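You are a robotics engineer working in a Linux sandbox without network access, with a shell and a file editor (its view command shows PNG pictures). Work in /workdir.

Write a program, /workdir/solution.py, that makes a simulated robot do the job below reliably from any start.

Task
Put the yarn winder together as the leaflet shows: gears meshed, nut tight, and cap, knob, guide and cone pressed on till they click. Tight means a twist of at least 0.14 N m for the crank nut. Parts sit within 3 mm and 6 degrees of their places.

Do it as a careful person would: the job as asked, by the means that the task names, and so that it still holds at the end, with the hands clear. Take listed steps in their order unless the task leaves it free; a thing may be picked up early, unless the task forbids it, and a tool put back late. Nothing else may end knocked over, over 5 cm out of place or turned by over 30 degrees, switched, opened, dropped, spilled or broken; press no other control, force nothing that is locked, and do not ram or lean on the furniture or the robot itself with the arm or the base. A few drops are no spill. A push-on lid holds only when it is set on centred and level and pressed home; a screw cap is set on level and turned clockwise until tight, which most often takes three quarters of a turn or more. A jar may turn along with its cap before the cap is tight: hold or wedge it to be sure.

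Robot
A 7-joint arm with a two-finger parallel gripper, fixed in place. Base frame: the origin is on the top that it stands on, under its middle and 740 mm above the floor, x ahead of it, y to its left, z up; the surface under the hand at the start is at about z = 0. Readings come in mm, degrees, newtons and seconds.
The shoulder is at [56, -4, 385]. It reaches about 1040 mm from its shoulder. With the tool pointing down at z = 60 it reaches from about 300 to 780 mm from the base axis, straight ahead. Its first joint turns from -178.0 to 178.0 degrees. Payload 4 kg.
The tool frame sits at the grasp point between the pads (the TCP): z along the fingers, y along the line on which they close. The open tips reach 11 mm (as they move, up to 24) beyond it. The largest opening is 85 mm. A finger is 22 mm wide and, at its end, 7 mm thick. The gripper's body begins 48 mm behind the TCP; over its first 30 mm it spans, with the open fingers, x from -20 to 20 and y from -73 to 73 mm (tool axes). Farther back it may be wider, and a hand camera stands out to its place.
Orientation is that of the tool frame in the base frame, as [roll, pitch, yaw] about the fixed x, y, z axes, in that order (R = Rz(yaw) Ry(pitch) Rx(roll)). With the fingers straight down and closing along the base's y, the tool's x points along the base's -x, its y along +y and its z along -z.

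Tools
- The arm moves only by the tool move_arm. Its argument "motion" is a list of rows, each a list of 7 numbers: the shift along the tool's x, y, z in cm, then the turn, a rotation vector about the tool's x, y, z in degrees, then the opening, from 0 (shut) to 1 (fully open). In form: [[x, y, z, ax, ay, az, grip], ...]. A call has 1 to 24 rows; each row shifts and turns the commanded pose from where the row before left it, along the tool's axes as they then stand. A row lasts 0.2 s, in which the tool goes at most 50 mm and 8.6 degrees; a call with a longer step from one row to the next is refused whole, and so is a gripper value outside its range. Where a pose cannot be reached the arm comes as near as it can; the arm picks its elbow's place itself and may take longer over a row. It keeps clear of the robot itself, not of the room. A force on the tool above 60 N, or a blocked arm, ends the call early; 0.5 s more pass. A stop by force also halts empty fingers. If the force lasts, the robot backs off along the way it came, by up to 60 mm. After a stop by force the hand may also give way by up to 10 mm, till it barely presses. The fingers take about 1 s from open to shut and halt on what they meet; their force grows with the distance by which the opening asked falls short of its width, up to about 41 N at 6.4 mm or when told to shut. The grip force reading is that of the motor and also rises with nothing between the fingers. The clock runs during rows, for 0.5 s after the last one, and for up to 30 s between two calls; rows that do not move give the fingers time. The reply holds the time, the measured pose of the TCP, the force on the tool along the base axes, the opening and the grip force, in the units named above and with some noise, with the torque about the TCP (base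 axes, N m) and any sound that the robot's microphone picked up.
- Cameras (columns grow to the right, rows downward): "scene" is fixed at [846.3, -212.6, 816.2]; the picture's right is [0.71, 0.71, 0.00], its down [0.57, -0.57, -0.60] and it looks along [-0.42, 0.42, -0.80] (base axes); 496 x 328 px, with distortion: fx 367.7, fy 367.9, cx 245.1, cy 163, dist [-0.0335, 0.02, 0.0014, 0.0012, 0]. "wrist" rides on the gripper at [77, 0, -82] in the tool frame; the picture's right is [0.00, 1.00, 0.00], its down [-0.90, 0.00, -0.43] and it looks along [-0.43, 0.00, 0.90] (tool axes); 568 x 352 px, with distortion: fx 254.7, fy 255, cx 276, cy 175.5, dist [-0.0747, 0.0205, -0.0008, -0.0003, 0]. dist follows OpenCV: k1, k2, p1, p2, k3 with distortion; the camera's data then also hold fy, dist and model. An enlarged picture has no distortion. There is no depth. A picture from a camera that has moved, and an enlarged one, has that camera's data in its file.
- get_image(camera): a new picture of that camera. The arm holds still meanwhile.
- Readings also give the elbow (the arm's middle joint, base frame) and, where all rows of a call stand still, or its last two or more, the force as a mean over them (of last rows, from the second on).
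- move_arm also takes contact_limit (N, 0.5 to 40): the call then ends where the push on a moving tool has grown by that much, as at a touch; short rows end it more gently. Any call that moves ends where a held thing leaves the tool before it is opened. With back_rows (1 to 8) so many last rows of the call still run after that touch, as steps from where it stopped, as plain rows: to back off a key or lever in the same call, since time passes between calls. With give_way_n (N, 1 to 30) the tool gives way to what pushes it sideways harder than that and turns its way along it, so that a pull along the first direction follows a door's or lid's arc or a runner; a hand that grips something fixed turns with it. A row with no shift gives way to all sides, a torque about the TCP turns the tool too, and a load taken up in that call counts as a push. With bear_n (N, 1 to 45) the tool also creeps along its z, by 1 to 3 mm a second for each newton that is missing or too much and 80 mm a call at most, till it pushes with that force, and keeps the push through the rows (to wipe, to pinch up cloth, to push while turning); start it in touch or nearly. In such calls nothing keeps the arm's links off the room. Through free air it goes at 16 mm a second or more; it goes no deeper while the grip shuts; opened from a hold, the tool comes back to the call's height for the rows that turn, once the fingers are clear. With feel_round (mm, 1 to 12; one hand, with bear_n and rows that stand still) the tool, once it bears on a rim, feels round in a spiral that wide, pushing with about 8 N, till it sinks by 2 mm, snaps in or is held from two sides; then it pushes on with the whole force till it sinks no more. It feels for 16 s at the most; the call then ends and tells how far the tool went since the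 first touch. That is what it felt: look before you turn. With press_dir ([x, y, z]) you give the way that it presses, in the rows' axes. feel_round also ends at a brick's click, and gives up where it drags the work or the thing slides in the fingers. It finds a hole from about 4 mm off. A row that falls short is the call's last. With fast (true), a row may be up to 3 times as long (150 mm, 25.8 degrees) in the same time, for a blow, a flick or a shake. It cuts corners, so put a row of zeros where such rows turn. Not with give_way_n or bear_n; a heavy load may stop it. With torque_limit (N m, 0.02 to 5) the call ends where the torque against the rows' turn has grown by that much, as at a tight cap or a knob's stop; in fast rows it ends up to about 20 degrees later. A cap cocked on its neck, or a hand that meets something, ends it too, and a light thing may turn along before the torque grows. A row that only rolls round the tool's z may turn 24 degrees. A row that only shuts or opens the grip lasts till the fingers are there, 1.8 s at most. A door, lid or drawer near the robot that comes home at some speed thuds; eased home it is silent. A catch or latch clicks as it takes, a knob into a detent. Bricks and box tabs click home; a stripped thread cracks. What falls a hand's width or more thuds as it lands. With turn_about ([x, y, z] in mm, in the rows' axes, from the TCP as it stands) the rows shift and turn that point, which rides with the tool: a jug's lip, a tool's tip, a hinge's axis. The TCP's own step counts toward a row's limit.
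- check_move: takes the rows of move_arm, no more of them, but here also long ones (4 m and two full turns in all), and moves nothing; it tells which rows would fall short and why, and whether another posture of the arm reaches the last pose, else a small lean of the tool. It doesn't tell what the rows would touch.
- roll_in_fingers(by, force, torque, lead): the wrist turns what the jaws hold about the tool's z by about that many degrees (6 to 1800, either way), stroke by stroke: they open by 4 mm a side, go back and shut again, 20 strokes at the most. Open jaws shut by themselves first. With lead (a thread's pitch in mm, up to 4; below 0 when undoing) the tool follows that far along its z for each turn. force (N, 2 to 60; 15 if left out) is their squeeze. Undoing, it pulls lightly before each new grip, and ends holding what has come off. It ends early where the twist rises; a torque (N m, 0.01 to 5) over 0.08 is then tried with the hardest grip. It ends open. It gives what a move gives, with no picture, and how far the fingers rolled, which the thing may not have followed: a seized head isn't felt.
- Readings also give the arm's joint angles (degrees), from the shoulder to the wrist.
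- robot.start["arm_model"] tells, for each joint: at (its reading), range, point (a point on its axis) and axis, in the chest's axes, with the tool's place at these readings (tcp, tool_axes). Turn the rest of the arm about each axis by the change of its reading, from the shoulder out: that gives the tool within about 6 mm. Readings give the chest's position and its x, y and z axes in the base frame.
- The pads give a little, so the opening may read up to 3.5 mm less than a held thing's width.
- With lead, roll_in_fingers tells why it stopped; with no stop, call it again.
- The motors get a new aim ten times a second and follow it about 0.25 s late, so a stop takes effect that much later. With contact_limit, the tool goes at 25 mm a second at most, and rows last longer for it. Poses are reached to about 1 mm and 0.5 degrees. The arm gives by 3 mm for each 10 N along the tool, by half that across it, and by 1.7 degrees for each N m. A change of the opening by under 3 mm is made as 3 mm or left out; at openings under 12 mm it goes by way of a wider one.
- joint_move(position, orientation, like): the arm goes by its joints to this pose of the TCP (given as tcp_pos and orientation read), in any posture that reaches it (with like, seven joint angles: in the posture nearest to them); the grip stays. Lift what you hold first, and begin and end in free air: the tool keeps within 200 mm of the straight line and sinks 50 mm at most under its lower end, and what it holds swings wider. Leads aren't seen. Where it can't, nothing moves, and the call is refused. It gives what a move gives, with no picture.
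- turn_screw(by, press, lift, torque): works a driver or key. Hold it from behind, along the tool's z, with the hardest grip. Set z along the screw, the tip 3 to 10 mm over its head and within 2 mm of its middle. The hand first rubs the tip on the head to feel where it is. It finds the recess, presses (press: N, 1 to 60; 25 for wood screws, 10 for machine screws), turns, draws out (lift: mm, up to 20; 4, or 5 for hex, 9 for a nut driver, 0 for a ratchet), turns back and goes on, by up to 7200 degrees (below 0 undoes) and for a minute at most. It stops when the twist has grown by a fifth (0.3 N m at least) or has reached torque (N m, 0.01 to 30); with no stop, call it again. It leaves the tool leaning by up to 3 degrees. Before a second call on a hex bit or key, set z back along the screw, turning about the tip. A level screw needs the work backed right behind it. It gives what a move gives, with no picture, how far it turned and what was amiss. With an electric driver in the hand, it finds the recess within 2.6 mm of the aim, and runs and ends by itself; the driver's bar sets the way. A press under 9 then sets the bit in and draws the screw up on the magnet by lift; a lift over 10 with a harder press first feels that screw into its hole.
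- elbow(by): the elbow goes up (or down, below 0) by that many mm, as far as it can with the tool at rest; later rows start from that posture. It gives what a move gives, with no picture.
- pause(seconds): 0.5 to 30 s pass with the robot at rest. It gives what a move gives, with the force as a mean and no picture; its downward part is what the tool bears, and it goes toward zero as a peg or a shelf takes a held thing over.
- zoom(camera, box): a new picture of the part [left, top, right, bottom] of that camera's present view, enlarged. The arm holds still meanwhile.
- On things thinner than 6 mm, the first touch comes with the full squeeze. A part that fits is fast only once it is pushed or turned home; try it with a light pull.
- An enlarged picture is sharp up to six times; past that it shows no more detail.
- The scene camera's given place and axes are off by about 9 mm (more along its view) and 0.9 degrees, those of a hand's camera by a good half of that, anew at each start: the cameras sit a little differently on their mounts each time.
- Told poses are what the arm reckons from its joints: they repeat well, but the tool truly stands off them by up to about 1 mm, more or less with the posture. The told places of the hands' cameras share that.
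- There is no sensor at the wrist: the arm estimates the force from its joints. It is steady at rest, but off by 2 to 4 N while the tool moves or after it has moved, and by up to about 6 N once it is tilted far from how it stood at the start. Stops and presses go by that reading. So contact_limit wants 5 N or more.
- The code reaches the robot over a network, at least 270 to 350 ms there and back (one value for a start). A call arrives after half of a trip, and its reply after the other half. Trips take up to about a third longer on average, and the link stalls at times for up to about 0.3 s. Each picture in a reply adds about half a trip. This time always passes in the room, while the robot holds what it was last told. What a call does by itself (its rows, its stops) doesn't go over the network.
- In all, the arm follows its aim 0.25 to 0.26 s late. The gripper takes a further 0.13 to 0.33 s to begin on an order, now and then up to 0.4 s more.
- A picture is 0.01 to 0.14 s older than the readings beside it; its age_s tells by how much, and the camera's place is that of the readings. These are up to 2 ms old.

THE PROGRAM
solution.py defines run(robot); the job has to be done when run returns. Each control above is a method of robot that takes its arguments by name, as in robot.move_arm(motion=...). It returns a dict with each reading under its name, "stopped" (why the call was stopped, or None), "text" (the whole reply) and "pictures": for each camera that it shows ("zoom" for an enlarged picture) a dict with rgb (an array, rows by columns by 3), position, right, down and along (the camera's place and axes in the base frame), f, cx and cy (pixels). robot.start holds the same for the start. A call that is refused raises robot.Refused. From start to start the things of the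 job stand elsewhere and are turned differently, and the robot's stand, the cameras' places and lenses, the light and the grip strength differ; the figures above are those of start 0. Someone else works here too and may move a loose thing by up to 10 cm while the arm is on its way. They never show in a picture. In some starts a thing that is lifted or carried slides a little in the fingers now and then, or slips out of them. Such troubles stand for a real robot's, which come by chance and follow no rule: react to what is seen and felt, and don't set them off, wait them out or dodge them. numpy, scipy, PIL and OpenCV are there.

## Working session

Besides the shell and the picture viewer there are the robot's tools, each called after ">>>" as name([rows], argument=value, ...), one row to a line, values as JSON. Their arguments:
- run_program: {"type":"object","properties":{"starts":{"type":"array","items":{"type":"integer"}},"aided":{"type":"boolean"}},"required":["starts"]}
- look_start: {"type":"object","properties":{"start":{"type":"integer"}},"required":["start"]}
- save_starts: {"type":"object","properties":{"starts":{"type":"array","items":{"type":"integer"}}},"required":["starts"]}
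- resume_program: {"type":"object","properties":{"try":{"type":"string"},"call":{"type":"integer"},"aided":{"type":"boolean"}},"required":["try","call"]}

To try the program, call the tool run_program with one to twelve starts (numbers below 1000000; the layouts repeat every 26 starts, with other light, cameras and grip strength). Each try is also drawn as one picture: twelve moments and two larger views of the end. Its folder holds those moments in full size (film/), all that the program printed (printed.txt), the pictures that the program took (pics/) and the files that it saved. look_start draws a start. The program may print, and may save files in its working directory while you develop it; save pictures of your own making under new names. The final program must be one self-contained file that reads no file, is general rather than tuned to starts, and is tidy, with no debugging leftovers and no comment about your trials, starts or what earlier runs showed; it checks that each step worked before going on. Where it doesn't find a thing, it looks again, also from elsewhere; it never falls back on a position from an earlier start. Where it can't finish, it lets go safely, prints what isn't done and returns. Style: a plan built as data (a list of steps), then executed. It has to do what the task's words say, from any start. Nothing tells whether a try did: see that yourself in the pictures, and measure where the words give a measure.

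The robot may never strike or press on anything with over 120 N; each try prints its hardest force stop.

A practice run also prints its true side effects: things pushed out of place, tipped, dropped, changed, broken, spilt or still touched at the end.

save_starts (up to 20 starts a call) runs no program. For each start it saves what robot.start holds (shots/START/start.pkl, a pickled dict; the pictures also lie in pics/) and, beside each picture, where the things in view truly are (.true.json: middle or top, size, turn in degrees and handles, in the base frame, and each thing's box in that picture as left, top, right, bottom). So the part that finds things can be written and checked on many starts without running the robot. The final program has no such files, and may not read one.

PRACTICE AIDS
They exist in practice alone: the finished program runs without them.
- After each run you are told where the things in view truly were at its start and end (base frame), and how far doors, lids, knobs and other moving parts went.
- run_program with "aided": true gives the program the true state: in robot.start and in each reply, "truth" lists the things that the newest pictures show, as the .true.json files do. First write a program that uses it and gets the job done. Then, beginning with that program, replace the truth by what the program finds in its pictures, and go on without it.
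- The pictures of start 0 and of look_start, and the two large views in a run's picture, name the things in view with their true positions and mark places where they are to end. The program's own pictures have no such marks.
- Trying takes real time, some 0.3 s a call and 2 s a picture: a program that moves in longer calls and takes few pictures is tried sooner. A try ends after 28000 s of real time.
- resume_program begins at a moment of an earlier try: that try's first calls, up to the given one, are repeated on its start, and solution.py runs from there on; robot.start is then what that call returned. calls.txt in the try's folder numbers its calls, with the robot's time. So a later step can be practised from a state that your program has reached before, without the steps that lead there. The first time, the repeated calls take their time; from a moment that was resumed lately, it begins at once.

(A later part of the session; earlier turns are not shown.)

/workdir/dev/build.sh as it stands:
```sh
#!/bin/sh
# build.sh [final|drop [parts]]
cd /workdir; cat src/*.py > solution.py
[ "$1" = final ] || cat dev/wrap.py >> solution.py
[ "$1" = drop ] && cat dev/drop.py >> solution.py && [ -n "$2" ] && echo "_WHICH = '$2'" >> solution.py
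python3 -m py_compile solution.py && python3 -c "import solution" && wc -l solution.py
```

>>> run_program(starts=[1084,1085,1086,1087,1088,1089,1090,1091,1092,1093,1094,1095])

```text
start 1084: the program ran to its end; ended at 855 s after 342 calls; force stops 0; side effects: none; picture: runs/058_start1084/film.png
truly, at the start (base frame, mm): small gear middle [228.0, 308.0, 27.0], turned 111.0 degrees; idler gear middle [464.0, 187.0, 12.0], turned 64.0 degrees; crank gear middle [353.0, 162.0, 13.0], turned 107.0 degrees; crank nut middle [681.0, 144.0, 8.0], turned -178.0 degrees; axle cap middle [589.0, 142.0, 8.0], turned -176.0 degrees; crank knob middle [514.0, 61.0, 9.0], turned -99.0 degrees; yarn guide middle [811.0, 359.0, 69.0], turned 10.0 degrees; winding cone middle [653.0, 270.0, 41.0], turned 54.0 degrees
truly, at the end (base frame, mm): small gear middle [480.0, 295.0, 45.0], turned 92.0 degrees; idler gear middle [526.0, 294.0, 30.0], turned 94.0 degrees; crank gear middle [593.0, 295.0, 31.0], turned -34.0 degrees; crank nut middle [593.0, 295.0, 50.0], turned 154.0 degrees; axle cap middle [526.0, 295.0, 51.0], turned -145.0 degrees; crank knob middle [616.0, 279.0, 48.0], turned -68.0 degrees; yarn guide middle [405.0, 295.0, 82.0], turned 0.0 degrees; winding cone middle [483.0, 292.0, 114.0], turned 130.0 degrees; leaflet middle [594.0, 537.0, 133.0], turned 0.0 degrees; peg block middle [762.0, 350.0, 17.0], turned 10.0 degrees
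press on the cone: the winding cone slipped out of the fingers

start 1085: the program ran to its end; ended at 1184 s after 486 calls; force stops 0; side effects: none; picture: runs/058_start1085/film.png
truly, at the start (base frame, mm): small gear middle [353.0, 305.0, 27.0], turned -100.0 degrees; idler gear middle [154.0, 239.0, 12.0], turned -27.0 degrees; crank gear middle [435.0, 58.0, 13.0], turned -113.0 degrees; crank nut middle [590.0, 75.0, 8.0], turned -180.0 degrees; axle cap middle [575.0, 332.0, 8.0], turned -163.0 degrees; crank knob middle [484.0, 168.0, 9.0], turned 173.0 degrees; yarn guide middle [872.0, 310.0, 69.0], turned -2.0 degrees; winding cone middle [771.0, 189.0, 33.0], turned -138.0 degrees; leaflet middle [519.0, 516.0, 133.0], turned -2.0 degrees; ledge peg middle [69.0, 235.0, 25.0], turned 0.0 degrees; flower painting middle [15.0, 355.0, 60.0], turned 0.0 degrees; peg stand middle [45.0, 235.0, 13.0], turned 0.0 degrees
truly, at the end (base frame, mm): idler gear middle [525.0, 245.0, 30.0], turned 54.0 degrees; crank gear middle [593.0, 245.0, 31.0], turned -52.0 degrees; crank nut middle [593.0, 245.0, 50.0], turned -150.0 degrees; axle cap middle [525.0, 245.0, 51.0], turned -131.0 degrees; crank knob middle [611.0, 223.0, 48.0], turned 120.0 degrees; yarn guide middle [405.0, 245.0, 82.0], turned -2.0 degrees; winding cone middle [482.0, 248.0, 114.0], turned -119.0 degrees; leaflet middle [519.0, 516.0, 133.0], turned -2.0 degrees; peg block middle [822.0, 311.0, 17.0], turned -2.0 degrees
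press on the cap: the fingers did not close on the axle cap
press in the guide: the yarn guide is not where it was seen

start 1086: the program ran to its end; ended at 865 s after 342 calls; force stops 0; side effects: none; picture: runs/058_start1086/film.png
truly, at the start (base frame, mm): small gear middle [333.0, 225.0, 27.0], turned -32.0 degrees; idler gear middle [395.0, 358.0, 12.0], turned -113.0 degrees; crank gear middle [189.0, 195.0, 13.0], turned 43.0 degrees; crank nut middle [868.0, 66.0, 8.0], turned -40.0 degrees; axle cap middle [727.0, 26.0, 8.0], turned -171.0 degrees; crank knob middle [436.0, 121.0, 9.0], turned -167.0 degrees; yarn guide middle [847.0, 261.0, 69.0], turned -1.0 degrees; winding cone middle [582.0, 343.0, 38.0], turned 165.0 degrees
truly, at the end (base frame, mm): small gear middle [480.0, 245.0, 45.0], turned -46.0 degrees; idler gear middle [526.0, 245.0, 30.0], turned -144.0 degrees; crank gear middle [593.0, 245.0, 31.0], turned -40.0 degrees; crank nut middle [593.0, 245.0, 50.0], turned -42.0 degrees; axle cap middle [525.0, 245.0, 51.0], turned -168.0 degrees; crank knob middle [615.0, 227.0, 48.0], turned -60.0 degrees; yarn guide middle [405.0, 245.0, 82.0], turned -1.0 degrees; winding cone middle [481.0, 249.0, 114.0], turned -93.0 degrees; leaflet middle [520.0, 523.0, 133.0], turned 0.0 degrees; peg block middle [798.0, 262.0, 17.0], turned -1.0 degrees

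start 1087: the program ran to its end; ended at 1247 s after 590 calls; force stops 0; side effects: none; picture: runs/058_start1087/film.png
truly, at the start (base frame, mm): small gear middle [584.0, 177.0, 27.0], turned 17.0 degrees; idler gear middle [607.0, 321.0, 12.0], turned 60.0 degrees; crank gear middle [415.0, 248.0, 13.0], turned 20.0 degrees; crank nut middle [468.0, -103.0, 8.0], turned 118.0 degrees; axle cap middle [500.0, -66.0, 8.0], turned -51.0 degrees; crank knob middle [320.0, 110.0, 9.0], turned -92.0 degrees; yarn guide middle [210.0, -232.0, 69.0], turned -101.0 degrees; winding cone middle [497.0, 119.0, 37.0], turned 40.0 degrees; leaflet middle [629.0, -139.0, 133.0], turned -135.0 degrees
truly, at the end (base frame, mm): small gear middle [471.0, 53.0, 45.0], turned 36.0 degrees; idler gear middle [438.0, 21.0, 30.0], turned -10.0 degrees; crank gear middle [390.0, -27.0, 31.0], turned 180.0 degrees; crank nut middle [390.0, -27.0, 50.0], turned 134.0 degrees; axle cap middle [438.0, 21.0, 51.0], turned -66.0 degrees; crank knob middle [362.0, -27.0, 48.0], turned -148.0 degrees; yarn guide middle [210.0, -232.0, 69.0], turned -101.0 degrees; winding cone middle [544.0, 287.0, 38.0], turned -130.0 degrees; leaflet middle [629.0, -139.0, 133.0], turned -135.0 degrees; ledge peg middle [754.0, 351.0, 25.0], turned -135.0 degrees
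put on the small gear: the yarn guide cannot be made out
press in the guide: there is no way to take the yarn guide
press in the guide: there is no way to take the yarn guide
press in the guide: there is no way to take the yarn guide
press in the guide: there is no way to take the yarn guide
press in the guide: there is no way to take the yarn guide
press in the guide: there is no way to take the yarn guide
Not done: press in the guide, press on the cone

start 1088: the program ran to its end; ended at 848 s after 336 calls; force stops 0; side effects: none; picture: runs/058_start1088/film.png
truly, at the start (base frame, mm): small gear middle [449.0, 222.0, 27.0], turned -70.0 degrees; idler gear middle [164.0, 317.0, 12.0], turned 100.0 degrees; crank gear middle [294.0, 173.0, 13.0], turned -175.0 degrees; crank nut middle [375.0, 176.0, 8.0], turned 81.0 degrees; axle cap middle [667.0, 50.0, 8.0], turned -83.0 degrees; crank knob middle [424.0, 129.0, 9.0], turned -63.0 degrees; yarn guide middle [799.0, 362.0, 69.0], turned 5.0 degrees; winding cone middle [530.0, 345.0, 41.0], turned -133.0 degrees
truly, at the end (base frame, mm): small gear middle [430.0, 295.0, 45.0], turned -78.0 degrees; idler gear middle [475.0, 295.0, 30.0], turned 109.0 degrees; crank gear middle [543.0, 295.0, 31.0], turned -58.0 degrees; crank nut middle [543.0, 295.0, 50.0], turned 110.0 degrees; axle cap middle [476.0, 295.0, 51.0], turned -22.0 degrees; crank knob middle [558.0, 271.0, 48.0], turned -61.0 degrees; yarn guide middle [355.0, 295.0, 82.0], turned -1.0 degrees; winding cone middle [434.0, 296.0, 114.0], turned -167.0 degrees; leaflet middle [496.0, 551.0, 133.0], turned 0.0 degrees; peg block middle [750.0, 358.0, 17.0], turned 5.0 degrees
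mesh the idler gear: the fingers did not close on the idler gear

start 1089: the program ran to its end; ended at 762 s after 289 calls; force stops 0; side effects: none; picture: runs/058_start1089/film.png
truly, at the start (base frame, mm): small gear middle [629.0, -42.0, 27.0], turned 100.0 degrees; idler gear middle [278.0, -170.0, 12.0], turned -77.0 degrees; crank gear middle [314.0, 123.0, 13.0], turned 173.0 degrees; crank nut middle [707.0, -380.0, 8.0], turned 129.0 degrees; axle cap middle [798.0, -116.0, 8.0], turned -23.0 degrees; crank knob middle [696.0, -101.0, 9.0], turned -11.0 degrees; yarn guide middle [721.0, -265.0, 69.0], turned -45.0 degrees; winding cone middle [543.0, -257.0, 39.0], turned 4.0 degrees; leaflet middle [667.0, 144.0, 133.0], turned -45.0 degrees
truly, at the end (base frame, mm): small gear middle [442.0, -25.0, 45.0], turned 125.0 degrees; idler gear middle [474.0, -57.0, 30.0], turned -81.0 degrees; crank gear middle [522.0, -105.0, 31.0], turned -80.0 degrees; crank nut middle [522.0, -105.0, 50.0], turned -170.0 degrees; axle cap middle [474.0, -57.0, 51.0], turned 22.0 degrees; crank knob middle [527.0, -132.0, 48.0], turned -140.0 degrees; yarn guide middle [389.0, 29.0, 82.0], turned -44.0 degrees; winding cone middle [441.0, -21.0, 114.0], turned -76.0 degrees; leaflet middle [667.0, 144.0, 133.0], turned -45.0 degrees; peg block middle [685.0, -231.0, 17.0], turned -45.0 degrees

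start 1090: the program ran to its end; ended at 953 s after 364 calls; force stops 0; side effects: none; picture: runs/058_start1090/film.png
truly, at the start (base frame, mm): small gear middle [451.0, -127.0, 27.0], turned 161.0 degrees; idler gear middle [252.0, -106.0, 12.0], turned -122.0 degrees; crank gear middle [146.0, -229.0, 13.0], turned 27.0 degrees; crank nut middle [375.0, -646.0, 8.0], turned -25.0 degrees; axle cap middle [219.0, -349.0, 8.0], turned 170.0 degrees; crank knob middle [317.0, -818.0, 9.0], turned 143.0 degrees; yarn guide middle [221.0, -634.0, 69.0], turned -121.0 degrees; winding cone middle [244.0, -452.0, 34.0], turned 69.0 degrees; peg block middle [246.0, -591.0, 17.0], turned -121.0 degrees
truly, at the end (base frame, mm): small gear middle [295.0, -330.0, 45.0], turned 134.0 degrees; idler gear middle [295.0, -375.0, 30.0], turned -162.0 degrees; crank gear middle [295.0, -443.0, 31.0], turned -134.0 degrees; crank nut middle [295.0, -443.0, 50.0], turned -70.0 degrees; axle cap middle [295.0, -375.0, 51.0], turned 173.0 degrees; crank knob middle [276.0, -463.0, 48.0], turned -150.0 degrees; yarn guide middle [296.0, -255.0, 82.0], turned -91.0 degrees; winding cone middle [296.0, -334.0, 114.0], turned 93.0 degrees; leaflet middle [555.0, -503.0, 133.0], turned -85.0 degrees; peg block middle [246.0, -591.0, 17.0], turned -121.0 degrees

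start 1091: the program ran to its end; ended at 905 s after 372 calls; force stops 0; side effects: none; picture: runs/058_start1091/film.png
truly, at the start (base frame, mm): small gear middle [407.0, 403.0, 27.0], turned 77.0 degrees; idler gear middle [130.0, 341.0, 12.0], turned 146.0 degrees; crank gear middle [288.0, 177.0, 13.0], turned -78.0 degrees; crank nut middle [471.0, 152.0, 8.0], turned -177.0 degrees; axle cap middle [419.0, 204.0, 8.0], turned -174.0 degrees; crank knob middle [739.0, 499.0, 9.0], turned 158.0 degrees; yarn guide middle [766.0, 273.0, 69.0], turned -21.0 degrees; winding cone middle [693.0, 246.0, 44.0], turned 144.0 degrees
truly, at the end (base frame, mm): small gear middle [380.0, 295.0, 45.0], turned 60.0 degrees; idler gear middle [425.0, 295.0, 30.0], turned 71.0 degrees; crank gear middle [493.0, 295.0, 31.0], turned -44.0 degrees; crank nut middle [493.0, 295.0, 50.0], turned -176.0 degrees; axle cap middle [426.0, 295.0, 51.0], turned -163.0 degrees; crank knob middle [513.0, 276.0, 48.0], turned -99.0 degrees; yarn guide middle [305.0, 295.0, 82.0], turned -1.0 degrees; winding cone middle [381.0, 299.0, 114.0], turned -106.0 degrees; leaflet middle [401.0, 556.0, 133.0], turned -2.0 degrees; peg block middle [720.0, 291.0, 17.0], turned -21.0 degrees
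press on the knob: the crank knob slipped out of the fingers

start 1092: the program ran to its end; ended at 780 s after 297 calls; force stops 0; side effects: none; picture: runs/058_start1092/film.png
truly, at the start (base frame, mm): small gear middle [486.0, 365.0, 27.0], turned -62.0 degrees; idler gear middle [64.0, 281.0, 12.0], turned 165.0 degrees; crank gear middle [397.0, 100.0, 13.0], turned 139.0 degrees; crank nut middle [421.0, 364.0, 8.0], turned 151.0 degrees; axle cap middle [726.0, 174.0, 8.0], turned 143.0 degrees; crank knob middle [547.0, 130.0, 9.0], turned -142.0 degrees; yarn guide middle [722.0, 291.0, 69.0], turned 2.0 degrees; winding cone middle [532.0, 351.0, 39.0], turned 17.0 degrees; leaflet middle [406.0, 510.0, 133.0], turned 2.0 degrees; peg block middle [673.0, 289.0, 17.0], turned 2.0 degrees
truly, at the end (base frame, mm): small gear middle [380.0, 245.0, 45.0], turned -3.0 degrees; idler gear middle [425.0, 245.0, 30.0], turned 90.0 degrees; crank gear middle [493.0, 245.0, 31.0], turned -42.0 degrees; crank nut middle [493.0, 245.0, 50.0], turned 89.0 degrees; axle cap middle [425.0, 245.0, 51.0], turned -138.0 degrees; crank knob middle [514.0, 226.0, 48.0], turned -58.0 degrees; yarn guide middle [305.0, 245.0, 82.0], turned 1.0 degrees; winding cone middle [377.0, 248.0, 114.0], turned -47.0 degrees; leaflet middle [406.0, 510.0, 133.0], turned 2.0 degrees; peg block middle [673.0, 289.0, 17.0], turned 2.0 degrees
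put on the small gear: the winding cone is not where it was seen

start 1093: the program ran to its end; ended at 846 s after 346 calls; force stops 0; side effects: none; picture: runs/058_start1093/film.png
truly, at the start (base frame, mm): small gear middle [408.0, 135.0, 27.0], turned -89.0 degrees; idler gear middle [320.0, 216.0, 12.0], turned -25.0 degrees; crank gear middle [504.0, 344.0, 13.0], turned 101.0 degrees; crank nut middle [911.0, 195.0, 8.0], turned -126.0 degrees; crank knob middle [776.0, -31.0, 9.0], turned 85.0 degrees; yarn guide middle [801.0, 264.0, 69.0], turned -6.0 degrees; winding cone middle [604.0, 126.0, 38.0], turned -49.0 degrees; leaflet middle [480.0, 507.0, 133.0], turned 0.0 degrees; peg block middle [752.0, 269.0, 17.0], turned -6.0 degrees
truly, at the end (base frame, mm): small gear middle [480.0, 245.0, 45.0], turned -60.0 degrees; idler gear middle [525.0, 245.0, 30.0], turned -71.0 degrees; crank gear middle [593.0, 245.0, 31.0], turned -34.0 degrees; crank nut middle [593.0, 245.0, 50.0], turned -140.0 degrees; axle cap middle [525.0, 245.0, 51.0], turned 68.0 degrees; crank knob middle [616.0, 229.0, 48.0], turned -55.0 degrees; yarn guide middle [405.0, 245.0, 82.0], turned -1.0 degrees; winding cone middle [477.0, 248.0, 114.0], turned -36.0 degrees; leaflet middle [480.0, 507.0, 133.0], turned 0.0 degrees; peg block middle [752.0, 269.0, 17.0], turned -6.0 degrees
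mesh the crank gear: the crank gear slipped out of the fingers

start 1094: the program ran to its end; ended at 801 s after 300 calls; force stops 0; side effects: none; picture: runs/058_start1094/film.png
truly, at the start (base frame, mm): small gear middle [363.0, 397.0, 27.0], turned -113.0 degrees; idler gear middle [272.0, 315.0, 12.0], turned 7.0 degrees; crank gear middle [417.0, 155.0, 13.0], turned -2.0 degrees; crank nut middle [579.0, 426.0, 8.0], turned -56.0 degrees; axle cap middle [530.0, 215.0, 8.0], turned 129.0 degrees; crank knob middle [648.0, 414.0, 9.0], turned 29.0 degrees; yarn guide middle [851.0, 259.0, 69.0], turned 27.0 degrees; winding cone middle [602.0, 369.0, 30.0], turned 106.0 degrees
truly, at the end (base frame, mm): small gear middle [480.0, 295.0, 45.0], turned -139.0 degrees; idler gear middle [525.0, 294.0, 30.0], turned 12.0 degrees; crank gear middle [593.0, 295.0, 31.0], turned -34.0 degrees; crank nut middle [593.0, 295.0, 50.0], turned -85.0 degrees; axle cap middle [526.0, 295.0, 51.0], turned 141.0 degrees; crank knob middle [616.0, 279.0, 48.0], turned 113.0 degrees; yarn guide middle [405.0, 295.0, 82.0], turned 0.0 degrees; winding cone middle [485.0, 295.0, 114.0], turned 179.0 degrees; peg block middle [807.0, 236.0, 17.0], turned 28.0 degrees

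start 1095: the program ran to its end; ended at 807 s after 314 calls; force stops 0; side effects: none; picture: runs/058_start1095/film.png
truly, at the start (base frame, mm): small gear middle [300.0, 251.0, 27.0], turned -61.0 degrees; idler gear middle [440.0, 403.0, 12.0], turned -48.0 degrees; crank gear middle [191.0, 330.0, 13.0], turned 50.0 degrees; crank nut middle [516.0, 411.0, 8.0], turned -163.0 degrees; axle cap middle [606.0, 400.0, 8.0], turned -10.0 degrees; crank knob middle [832.0, 263.0, 9.0], turned 136.0 degrees; yarn guide middle [808.0, 353.0, 69.0], turned -6.0 degrees; winding cone middle [618.0, 223.0, 30.0], turned -43.0 degrees; leaflet middle [470.0, 574.0, 133.0], turned 0.0 degrees; ledge peg middle [19.0, 285.0, 25.0], turned 0.0 degrees
truly, at the end (base frame, mm): small gear middle [430.0, 295.0, 45.0], turned -69.0 degrees; idler gear middle [475.0, 295.0, 30.0], turned -49.0 degrees; crank gear middle [543.0, 295.0, 31.0], turned -37.0 degrees; crank nut middle [543.0, 295.0, 50.0], turned -164.0 degrees; axle cap middle [475.0, 295.0, 51.0], turned 17.0 degrees; crank knob middle [565.0, 278.0, 48.0], turned 9.0 degrees; yarn guide middle [355.0, 295.0, 82.0], turned 0.0 degrees; winding cone middle [434.0, 297.0, 115.0], turned -152.0 degrees; leaflet middle [470.0, 574.0, 133.0], turned 0.0 degrees; peg block middle [759.0, 358.0, 17.0], turned -6.0 degrees
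put on the small gear: the small gear is not where it was seen
```

View /workdir/runs/058_start1087/film.png

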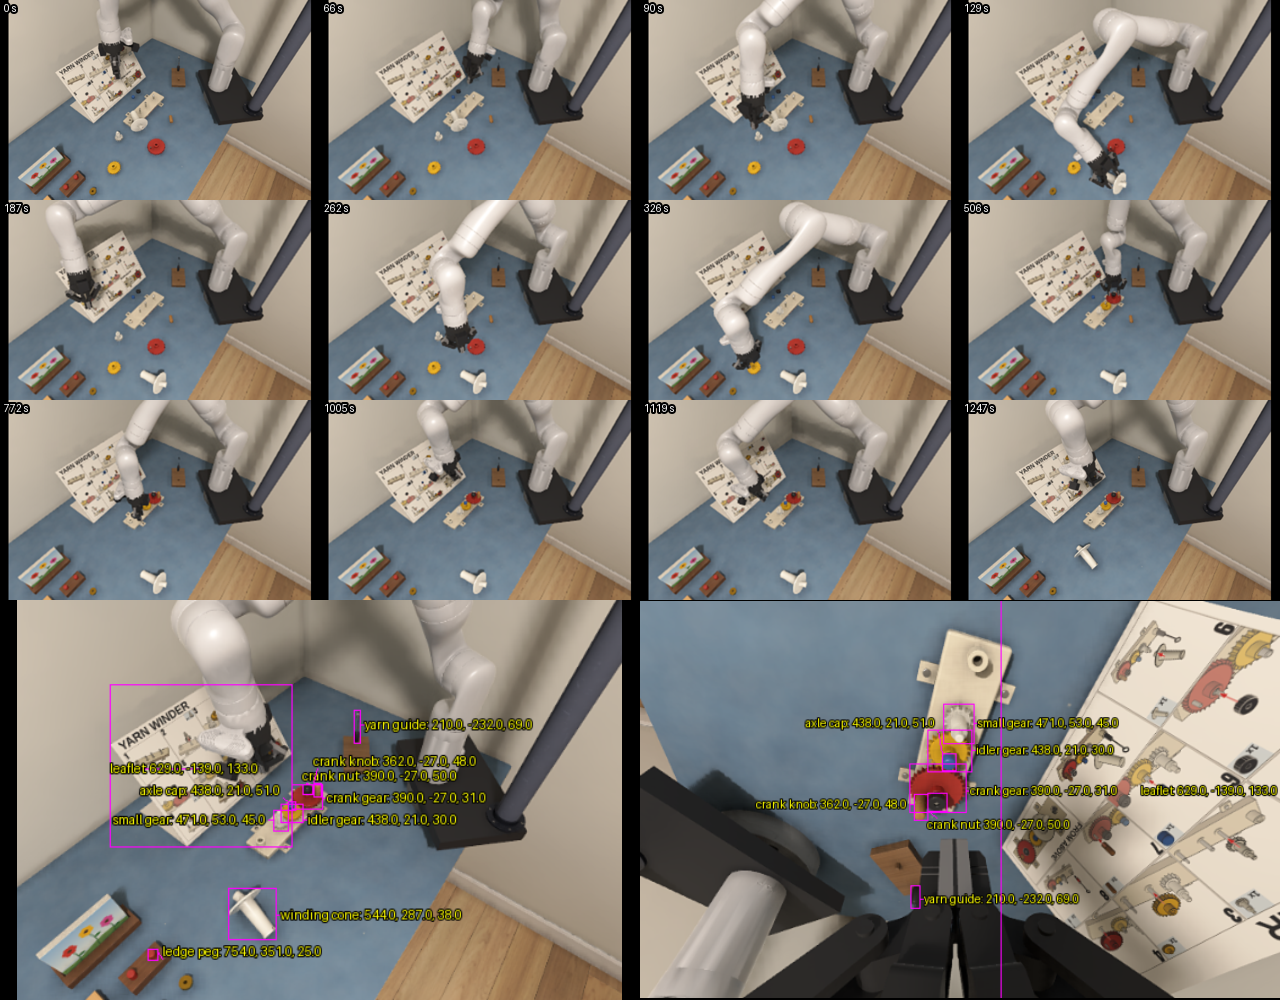

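```bash
cd /workdir && ls runs/058_start1087/pics | wc -l; ls runs/058_start1087/pics | head -70 | tr '\n' ' '; cat dev/mont.py | head -30
```

```text
522
000_scene.json 000_scene.png 000_wrist.json 000_wrist.png 005_zoom.json 005_zoom.png 008_zoom.json 008_zoom.png 011_zoom.json 011_zoom.png 016_zoom.json 016_zoom.png 017_zoom.json 017_zoom.png 019_zoom.json 019_zoom.png 020_zoom.json 020_zoom.png 024_zoom.json 024_zoom.png 025_zoom.json 025_zoom.png 026_zoom.json 026_zoom.png 027_zoom.json 027_zoom.png 031_zoom.json 031_zoom.png 032_zoom.json 032_zoom.png 034_zoom.json 034_zoom.png 035_zoom.json 035_zoom.png 036_zoom.json 036_zoom.png 037_zoom.json 037_zoom.png 038_zoom.json 038_zoom.png 040_zoom.json 040_zoom.png 041_zoom.json 041_zoom.png 042_zoom.json 042_zoom.png 043_zoom.json 043_zoom.png 044_zoom.json 044_zoom.png 045_zoom.json 045_zoom.png 047_zoom.json 047_zoom.png 048_zoom.json 048_zoom.png 052_zoom.json 052_zoom.png 053_zoom.json 053_zoom.png 054_zoom.json 054_zoom.png 058_zoom.json 058_zoom.png 059_zoom.json 059_zoom.png 064_zoom.json 064_zoom.png 085_zoom.json 085_zoom.png import sys, cv2, numpy as np
# usage: mont.py out cols scale files...
out=sys.argv[1]; cols=int(sys.argv[2]); sc=float(sys.argv[3])
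ims=[]
for f in sys.argv[4:]:
    im=cv2.imread(f)
    if sc!=1: im=cv2.resize(im,None,fx=sc,fy=sc,interpolation=cv2.INTER_AREA if sc<1 else cv2.INTER_CUBIC)
    cv2.putText(im,f.split('/')[-1][:-4],(3,14),0,0.45,(0,255,255),1)
    ims.append(im)
h=max(i.shape[0] for i in ims); w=max(i.shape[1] for i in ims)
rows=(len(ims)+cols-1)//cols
M=np.zeros((rows*h,cols*w,3),np.uint8)
for k,i in enumerate(ims):
    M[(k//cols)*h:(k//cols)*h+i.shape[0],(k%cols)*w:(k%cols)*w+i.shape[1]]=i
cv2.imwrite(out,M)
```

```bash
cd /workdir && P=runs/058_start1087/pics; python3 dev/mont.py out/m1087.png 6 0.37 $(ls $P/*_zoom.png | sed -n '1,3p;16,48p'); dev/build.sh; printf "_STOP = 'small gear'\n" >> solution.py
```

```text
2202 solution.py
```

View /workdir/out/m1087.png

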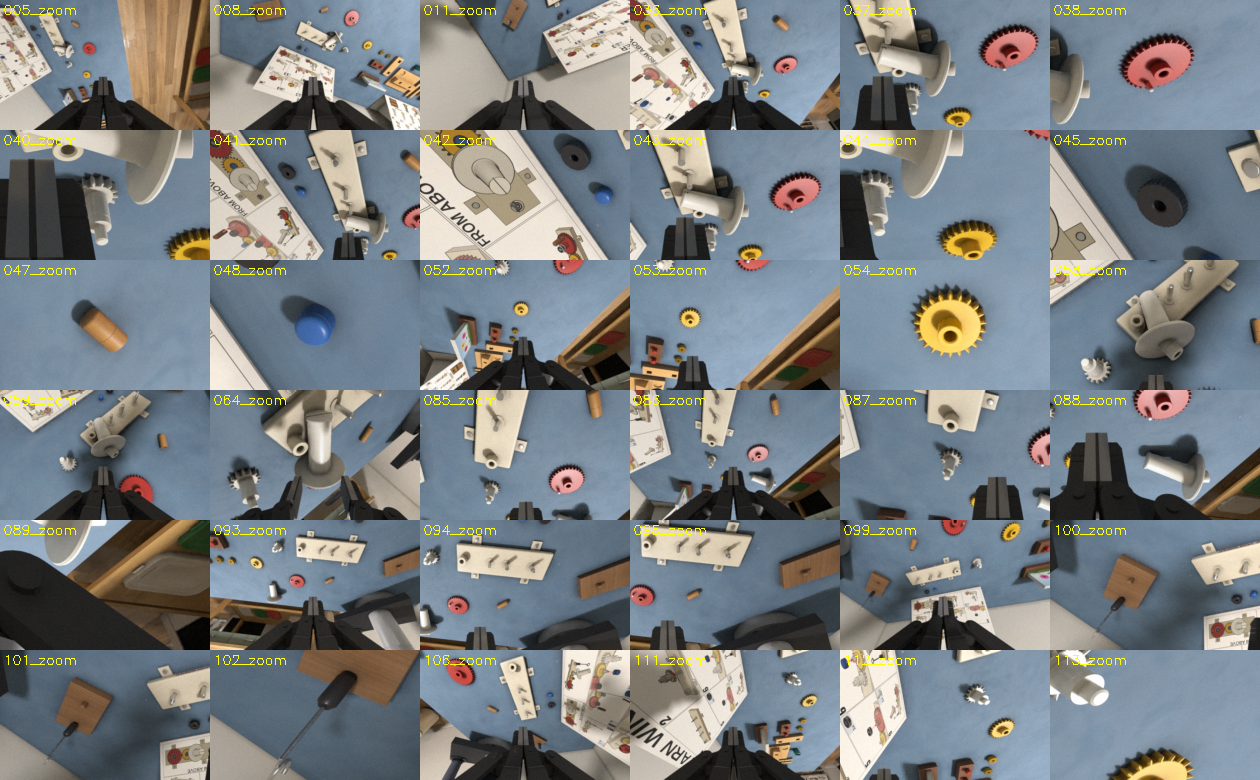

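>>> run_program(starts=[1087], aided=true)

```text
start 1087: the program ran to its end; ended at 210 s after 106 calls; force stops 0; side effects: none; picture: runs/059_start1087/film.png
truly, at the start (base frame, mm): small gear middle [584.0, 177.0, 27.0], turned 17.0 degrees; idler gear middle [607.0, 321.0, 12.0], turned 60.0 degrees; crank gear middle [415.0, 248.0, 13.0], turned 20.0 degrees; crank nut middle [468.0, -103.0, 8.0], turned 118.0 degrees; axle cap middle [500.0, -66.0, 8.0], turned -51.0 degrees; crank knob middle [320.0, 110.0, 9.0], turned -92.0 degrees; yarn guide middle [210.0, -232.0, 69.0], turned -101.0 degrees; winding cone middle [497.0, 119.0, 37.0], turned 40.0 degrees; leaflet middle [629.0, -139.0, 133.0], turned -135.0 degrees
truly, at the end (base frame, mm): small gear middle [470.0, 53.0, 45.0], turned 17.0 degrees; idler gear middle [607.0, 321.0, 12.0], turned 60.0 degrees; crank gear middle [415.0, 248.0, 13.0], turned 20.0 degrees; crank nut middle [468.0, -103.0, 8.0], turned 118.0 degrees; axle cap middle [500.0, -66.0, 8.0], turned -51.0 degrees; crank knob middle [320.0, 110.0, 9.0], turned -92.0 degrees; yarn guide middle [210.0, -232.0, 69.0], turned -101.0 degrees; winding cone middle [458.0, 413.0, 30.0], turned 69.0 degrees; leaflet middle [629.0, -139.0, 133.0], turned -135.0 degrees; peg block middle [219.0, -184.0, 17.0], turned -101.0 degrees
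END 210
```

```bash
cd /workdir && cat src/30_vision.py; sed -n 1,119p src/40_world.py
```

```text
# --------------------------------------------------------------------------------------- vision

@dataclass(frozen=True)
class Colour:
    """A wedge about grey in the plane of log(red / green) and log(blue / green).

    `shades` bounds the log of its brightness against that of the table near it; with `gloss`,
    its dark faces may mirror the table's blue.
    """
    hue: float
    least: float
    most: float
    width: float
    flare: float = 0.0
    shades: tuple = None
    gloss: float = 0.0


TABLE = Colour(136, 0.135, 0.48, 0.12)
BLUE = Colour(134, 0.43, 2.0, 0.2)
BLACK = Colour(-55, -0.145, 0.16, 0.15, shades=(-9, -0.15), gloss=0.4)
GREY = Colour(-55, -0.145, 0.08, 0.08)
SHINY = Colour(-55, -0.235, 0.3, 0.15)
WHITE = Colour(-55, -0.145, 0.06, 0.08, shades=(-0.45, 9))
CREAM = Colour(-60, -0.145, 0.22, 0.08, shades=(-0.45, 9))
RED = Colour(-3, 0.2, 3.0, 0.03, 0.25)
YELLOW = Colour(-79, 0.35, 3.0, 0.02, 0.18)
WOOD = Colour(-52, 0.14, 0.7, 0.03, 0.22)
GREY_FROM_TABLE = np.array([0.205, -0.195], np.float32)


def picture_pose(picture):
    axes = np.array([picture['right'], picture['down'], picture['along']], float).T
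    return frame(picture['position'], Rotation.from_matrix(axes).as_matrix())


def sample(image, pixels):
    """The image's values at an array of pixels that has two axes before the last."""
    pixels = np.clip(pixels, -9, 9999).astype(np.float32)
    return cv2.remap(image, pixels[..., 0], pixels[..., 1], cv2.INTER_LINEAR)


def outlines(corners, size, grow=0):
    """A mask of the convex hulls of some sets of pixels."""
    mask = np.zeros(size, np.uint8)
    for pixels in corners:
        hull = cv2.convexHull(np.round(np.clip(pixels, -9999, 9999) * 8).astype(np.int32))
        cv2.fillConvexPoly(mask, hull, 1, shift=3)
    return (cv2.dilate(mask, np.ones((2 * grow + 1,) * 2)) if grow else mask) > 0


class View:
    """One undistorted picture of the hand camera."""

    def __init__(self, picture, camera, gap):
        self.camera, self.told = camera, picture_pose(picture)
        self.tool = self.told @ inverse(camera.place)
        self.hand = [solid.moved(self.tool) for solid in fingers(gap)]
        self.focal, self.centre = picture['f'], np.array([picture['cx'], picture['cy']])
        self.size = picture['rgb'].shape[:2]
        self.logs = np.log(cv2.GaussianBlur(np.asarray(picture['rgb'], np.float32), (0, 0), 0.8) + 8)
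        self.chroma = self.logs[..., ::2] - self.logs[..., 1:2]

    @property
    def eye(self):
        return self.told @ self.camera.error

    def project(self, points):
        local = carry(inverse(self.eye), points)
        return local[..., :2] / np.maximum(local[..., 2:], 1e-3) * self.focal + self.centre

    def shows(self, points, blockers=(), border=3):
        """Which points lie in the picture with neither the hand nor a blocker in front."""
        pixels, eye = self.project(points), self.eye[:3, 3]
        seen = ((pixels >= border) & (pixels < np.array(self.size[::-1]) - 1 - border)).all(-1)
        for solid in (*self.hand, *blockers):
            seen[seen] = ~solid.hides(points[seen], eye)
        return seen

    def grain(self, point):
        """How many mm a pixel spans at the point."""
        return carry(inverse(self.eye), point)[2] / self.focal

    def at_height(self, pixel, height):
        ray = self.eye[:3, :3] @ (*(pixel - self.centre) / self.focal, 1)
        return self.eye[:3, 3] + ray * (height - self.eye[2, 3]) / ray[2]

    def cover(self, solids, grow=0):
        return outlines([self.project(solid.corners) for solid in solids], self.size, grow)

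    def shade(self):
        """The log of each pixel's brightness against that of the table near it."""
        light, table = self.logs.mean(2), self.likeness(TABLE) + 1e-4
        sums = cv2.GaussianBlur(cv2.resize(np.dstack([light * table, table]), (48, 30), interpolation=cv2.INTER_AREA),
                                (0, 0), self.focal / 100)
        return light - cv2.resize(sums[..., 0] / sums[..., 1], self.size[::-1])

    def likeness(self, colour):
        """For each pixel, from 0 to 1, how surely it has the colour."""
        axes = turn(0, 0, colour.hue)[:2, :2].astype(np.float32)
        along, across = cv2.split(cv2.transform(self.chroma - self.camera.grey, axes.T))
        least = colour.least + (colour.gloss * np.clip(self.shade + 0.5, -0.6, 0) if colour.gloss else 0)
        inside = np.minimum(np.minimum(along - least, colour.most - along),
                            colour.width + colour.flare * along - np.abs(across))
        if colour.shades:
            inside = np.minimum(inside, 0.2 * np.minimum(self.shade - colour.shades[0], colour.shades[1] - self.shade))
        return np.clip(0.5 + inside / 0.04, 0, 1)


class Camera:
    """The hand camera, with the error of its told place and the tint in which it shows grey."""

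    def __init__(self, arm):
        picture = arm.robot.start['pictures']['wrist']
        self.arm = arm
        self.place = inverse(arm.pose) @ picture_pose(picture)
        self.error = frame()
        self.grey = None
        self.lens = np.array([[picture['f'], 0, picture['cx']], [0, picture['f'], picture['cy']], [0, 0, 1]])
        self.distortion = np.array(picture.get('dist', np.zeros(5)), float)
        self.size = np.array(picture['rgb'].shape[1::-1])

    def take(self, corners):
        reply = self.arm.call('zoom', camera='wrist', box=[int(round(c)) for c in corners])
        return View(reply['pictures']['zoom'], self, self.arm.gap)

    def wide(self):
        return self.take([0, 0, *self.size])

    def close(self, point, radius):
        """An enlarged picture of a ball about the point."""
        local = carry(inverse(self.arm.pose @ self.place @ self.error), point)
        local[2] = max(local[2], 0.5 * length(local))
        pixel = cv2.projectPoints(local[None], np.zeros(3), np.zeros(3), self.lens, self.distortion)[0][0, 0]
        half = self.size * np.clip(self.lens[0, 0] * radius * length(local) / local[2] ** 2 / self.size[1], 1 / 12, 0.5)
        pixel = np.clip(pixel, half, self.size - half)
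        return self.take([*pixel - half, *pixel + half])

    def balance(self, views):
        """Learns the tint of grey from the table, the bluest large thing in the views."""
        chroma = np.vstack([view.chroma[view.logs.mean(2) > 3.8] for view in views])
        blueness = chroma[:, 1] - chroma[:, 0]
        self.grey = np.median(chroma[blueness > np.percentile(blueness, 97) - 0.15], 0) + GREY_FROM_TABLE

    def calibrate(self, measured, marks):
        """Fits the error so that all views agree on a thing that stands on the table.

        `measured` lists each view with the pose that it shows; `marks` are points of the thing.
        Gives the pose that they agree on, and the misfit that is left.
        """
        seen = [(view, view.project(carry(pose, marks)), view.grain(pose[:3, 3])) for view, pose in measured]
        guess = frame(measured[0][1][:3, 3] * (1, 1, 0), turn(0, 0, heading(measured[0][1][:3, 0])))
        slack = np.array([5, 5, 6, 0.6, 0.6, 0.6, 30, 30, 0.5, 0.1, 0.1, 5])

        def misfit(errors):
            self.error = frame(errors[:3], turn(*errors[3:6]))
            points = carry(guess @ frame(errors[6:9], turn(*errors[9:])), marks)
            offsets = [(view.project(points) - pixels) * grain for view, pixels, grain in seen]
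            return np.r_[errors / slack, np.ravel(offsets) / 0.4]

        errors = optimize.least_squares(misfit, np.zeros(12)).x
        return guess @ frame(errors[6:9], turn(*errors[9:])), np.sqrt(np.mean(misfit(errors) ** 2))


@dataclass
class Find:
    """A fitted pose, the share of its edges that were found, and their number beyond chance."""
    pose: np.ndarray = None
    score: float = 0.0
    support: float = -math.inf

    def beats(self, other):
        """Whether this is so much the better fit that chance does not explain it."""
        return self.support > other.support + 4 and self.score > 1.3 * other.score


def find_edges(view, like, shape, pose, reach, blockers):
    """Seeks the shape's edges within `reach` mm of where the pose puts them.

    Gives for each edge point in view its place, the direction of the search, the offset found
    and a weight, and also what share of the points was in view.
    """
    eye = view.eye[:3, 3]
    points, tangents, outward = shape.edges(carry(inverse(pose), eye))
    points = carry(pose, points)
    seen = view.shows(points, blockers)
    points, tangents, outward = points[seen], tangents[seen] @ pose[:3, :3].T, outward[seen] @ pose[:3, :3].T
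    if len(points) < 4:
        return np.zeros((0, 3)), np.zeros((0, 3)), np.zeros(0), np.zeros(0), 0.0
    across = unit(np.cross(points - eye, tangents))
    across[(across * outward).sum(1) < 0] *= -1
    grain = view.grain(points.mean(0))
    reach = max(reach, 2 * grain)
    count = math.ceil(2 * reach / grain) + 6
    offsets = np.arange(-count, count + 1) * grain / 2
    pixels = view.project(points)
    strides = view.project(points + across) - pixels
    lines = pixels[:, None] + strides[:, None] * offsets[:, None]
    aside = unit(strides[:, None, ::-1] * (1, -1))
    profiles = np.mean([sample(view.logs, lines + aside * k) for k in (-1.5, 0, 1.5)], 0)
    slope = np.linalg.norm(profiles[:, 6:-4] - profiles[:, 4:-6], axis=2)
    before, peak, after = slope[:, :-2], slope[:, 1:-1], slope[:, 2:]
    colours = sample(like, lines)
    inner, outer = colours[:, :-12], colours[:, 12:]
    fitting = np.where(outward.any(1)[:, None], (0.15 + 0.85 * inner) * (1 - 0.35 * outer), 0.7)
    weights = np.clip((peak - 0.015) / 0.07, 0, 1) * fitting * (peak >= after) * (peak > before)
    offsets = offsets[6:-6]
    best = np.arange(len(points)), (weights * np.exp(-(offsets / reach) ** 2)).argmax(1)
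    bend = np.minimum(before[best] - 2 * peak[best] + after[best], -1e-9)
    found = offsets[best[1]] + np.clip((before[best] - after[best]) / bend, -1, 1) * grain / 4
    return points, across, found, weights[best], seen.mean()


def fit(thing, pose, views, slack, blockers=(), axes=np.eye(3), reaches=(4, 2, 1, 0.6)):
    """Moves the pose until the thing's edges lie on those in the views.

    `slack` says how far it may be off along and about `axes`.
    """
    likes = [view.likeness(thing.colour) for view in views]
    stiffness, total = 1 / np.square(slack), np.zeros(6)
    for reach in reaches:
        pivot = carry(pose, thing.shape.middle)
        rows, offsets, weights, grains, shares = [], [], [], [], []
        for view, like in zip(views, likes):
            points, across, found, weight, share = find_edges(view, like, thing.shape, pose, reach, blockers)
            rows.append(np.c_[across @ axes, np.radians(np.cross(points - pivot, across) @ axes)])
            offsets.append(found)
            weights.append(weight)
            grains.append(np.full(len(found), view.grain(pivot)))
            shares.append(share)
        rows, offsets, weights, grains = map(np.concatenate, (rows, offsets, weights, grains))
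        if len(rows) < 8:
            return Find(pose)
        noise, step = np.maximum(0.25, 0.7 * grains), np.zeros(6)
        for spread in np.linspace(reach, reach / 4, 8):
            trust = weights / (1 + ((offsets - rows @ step) / np.maximum(spread, noise)) ** 2) ** 2 / (2 * noise) ** 2
            step = np.linalg.solve(rows.T @ (rows * trust[:, None]) + np.diag(stiffness),
                                   rows.T @ (offsets * trust) - stiffness * total)
        total += step
        pose = frame(pivot + axes @ step[:3], turn(*axes @ step[3:])) @ shifted(pose, -pivot)
    agreement = weights * np.exp(-((offsets - rows @ step) / (2 * noise)) ** 2)
    return Find(pose, agreement.mean() * min(1.0, 2 * max(shares)), (agreement - 0.22).sum())


def match_silhouettes(view, evidence, shape, poses):
    """Slides each pose, at its height, to where its silhouette takes in the most evidence.

    The poses share the place of their middle. Gives them best first, each with its mean evidence.
    """
    cells = 64
    middle = carry(poses[0], shape.middle)
    scale = shape.radius / 16 / view.grain(middle)
    corner = view.project(middle) - scale * cells / 2
    patch = sample(cv2.GaussianBlur(evidence, (0, 0), scale / 2.5),
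                   corner + scale * np.dstack(np.meshgrid(*[np.arange(cells)] * 2)))
    corners = [(view.project(carry_each(poses, solid.corners)) - corner) / scale for solid in shape.bulk]
    stamps = np.array([outlines(pixels, (cells, cells)) for pixels in zip(*corners)], np.float32)
    sums = fft.irfft2(fft.rfft2(patch) * fft.rfft2(stamps).conj())
    sums = np.roll(sums, (14, 14), (1, 2))[:, :29, :29].reshape(len(poses), -1)
    matches = []
    for i in np.argsort(-sums.max(1))[:200]:
        down, right = np.array(divmod(sums[i].argmax(), 29)) - 14
        was = carry(poses[i], shape.middle)
        now = view.at_height(view.project(was) + scale * np.array([right, down]), was[2])
        matches.append((shifted(poses[i], now - was), sums[i].max() / stamps[i].sum()))
    return matches


# --------------------------------------------------------------------------------------- things

@dataclass(frozen=True, eq=False)
class Grip:
    """The round stretch of a part that the pads may close on, and its length if it can be held by its ends.

    `tilts` are those of its axis at which the part may be let go; from some it tips into a rest by itself.
    """
    width: float
    low: float
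    high: float
    tilts: tuple = (0,)
    ends: float = 0.0
    axis: np.ndarray = field(default_factory=frame)


@dataclass(frozen=True, eq=False)
class Rest:
    """A way to lie: the tilts of the thing's axis, its rolls about that, and how many headings tell it apart."""
    tilts: tuple = (0,)
    headings: int = 1
    rolls: tuple = (0,)
    floor: float = 0.0
    slack: tuple = (10, 10, 0.5, 0.3, 0.3, 10)


@dataclass(frozen=True, eq=False)
class Thing:
    """Its first rest is the one that it comes in. `settle` decides what its outline leaves open.

    `face` points to the side from which it is best seen; a fit has to score `sure` to count.
    """
    name: str
    shape: Shape
    colour: Colour
    rests: tuple = ()
    grip: Grip = None
    settle: callable = None
    face: tuple = (0, 0, 0)
    sure: float = 0.3

    def laid(self, axes, floor=0.0):
        """The pose with these axes that has its middle over the origin and its foot on `floor`."""
        middle = axes @ self.shape.middle
        return frame((-middle[0], -middle[1], floor - (self.shape.cloud @ axes[2]).min()), axes)

    def end_for_end(self, pose):
        return pose @ frame(2 * self.shape.middle, turn(180, 0, 0))

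    @functools.cache
    def resting(self, rest):
        axis = self.grip.axis[:3, :3] if self.grip else np.eye(3)
        return np.array([self.laid(pointing(yaw, tilt) @ turn(0, 0, roll) @ axis.T, rest.floor)
                         for tilt in rest.tilts for yaw in np.arange(0, 360, 360 / rest.headings)
                         for roll in rest.rolls])


def find_pin(view, pose, blockers):
    """The crank gear's pose, turned so that its pin is where the view shows bare metal of its shape."""
    poses = np.array([spun(pose, angle) for angle in range(0, 360, 2)])
    points = carry_each(poses @ CRANK_PIN, np.outer((4, 8, 12, 16), UP))
    metal = sample(cv2.GaussianBlur(view.likeness(GREY), (0, 0), 1.5 / view.grain(pose[:3, 3])), view.project(points))
    pose = poses[(metal * view.shows(points.reshape(-1, 3), blockers).reshape(metal.shape)).sum(1).argmax()]
    slack = (2, 2, 0.5, 0.2, 0.2, 1)
    found = max((fit(PIN, spun(pose, angle) @ CRANK_PIN, [view], slack, blockers, reaches=(2, 1, 0.6))
                 for angle in range(-12, 13, 4)), key=lambda find: find.support)
    return spun(pose, heading(carry(inverse(pose), found.pose[:3, 3])))


def find_eye(view, pose, blockers):
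    """The guide's pose, turned so that its eye is as a closer picture from the same place shows it.

    The glints on the wire allow several fits, so they are averaged by their support.
    """
    view, slack = view.camera.close(carry(pose, EYE_SHAPE.middle), 30), (1.5, 1.5, 1, 0.3, 0.3, 8)
    finds = [fit(EYE, spun(pose, angle), [view], slack, blockers, pose[:3, :3], reaches=(2, 1, 0.6, 0.6))
             for angle in range(0, 360, 12)]
    facing = sum(find.pose[:3, 0] * math.exp(find.support / 2) for find in finds)
    return spun(pose, heading(facing @ pose[:3, :3]))


def find_bore(view, pose, blockers):
    """The knob's pose, end for end if need be: its groove is nearer to the end with the bore."""
    rim = circle(48)
    rim = rim[rim @ unit(carry(inverse(pose), view.eye[:3, 3]) * (1, 1, 0)) > 0.7] * 8.45
    heights = np.arange(10, 30.1, 0.2)
    light = sample(view.logs.mean(2), view.project(carry(pose, rim + UP * heights[:, None, None]))).mean(1)
    groove = heights[(ndimage.median_filter(light, 21) - light).argmax()]
    return pose if groove < 20 else KNOB.end_for_end(pose)


def find_hub(view, pose, blockers):
    """The cone's pose, rolled about its barrel so that its slanting hub is where the view shows it.

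    Its distance is then sought afresh, as the outline tells little about that.
    """
    poses = [spun(pose @ BARREL, angle) @ inverse(BARREL) for angle in range(0, 360, 12)]
    flange = [CONE_SHAPE.solids[0].moved(pose), *blockers]
    pose = max(poses, key=lambda rolled: fit(HUB, rolled, [view], (1,) * 6, flange, reaches=(1.2,)).support)
    ray = unit(carry(pose, CONE_SHAPE.middle) - view.eye[:3, 3])
    return max((fit(CONE, shifted(pose, ray * depth), [view], ANY_WAY, blockers, reaches=(2, 1, 0.6, 0.6))
                for depth in range(-8, 13, 4)), key=lambda find: find.support).pose


def lying(tilt, roll=0):
    return Rest((tilt,), 36, (roll,), slack=(10, 10, 0.5, 1, 1, 10))


ANY_WAY = (10, 10, 6, 10, 10, 10)
UPRIGHT, UPSIDE_DOWN, PROPPED = Rest(), Rest((180,)), Rest((15,), 8, floor=2, slack=ANY_WAY)

BASE = Thing('base', BASE_SHAPE, CREAM, (Rest(headings=72, slack=(10, 10, 8, 0.5, 0.5, 10)),))
LEAFLET = Thing('leaflet', LEAFLET_SHAPE, WHITE)
BLOCK = Thing('peg block', BLOCK_SHAPE, WOOD, (Rest(headings=48),), sure=0.6)
PIN = Thing('crank pin', PIN_SHAPE, GREY)
EYE = Thing('eye of the guide', EYE_SHAPE, SHINY)
HUB = Thing('hub of the cone', Shape(CONE_SHAPE.forms[1:], CONE_SHAPE.solids[3:]), WHITE)
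```

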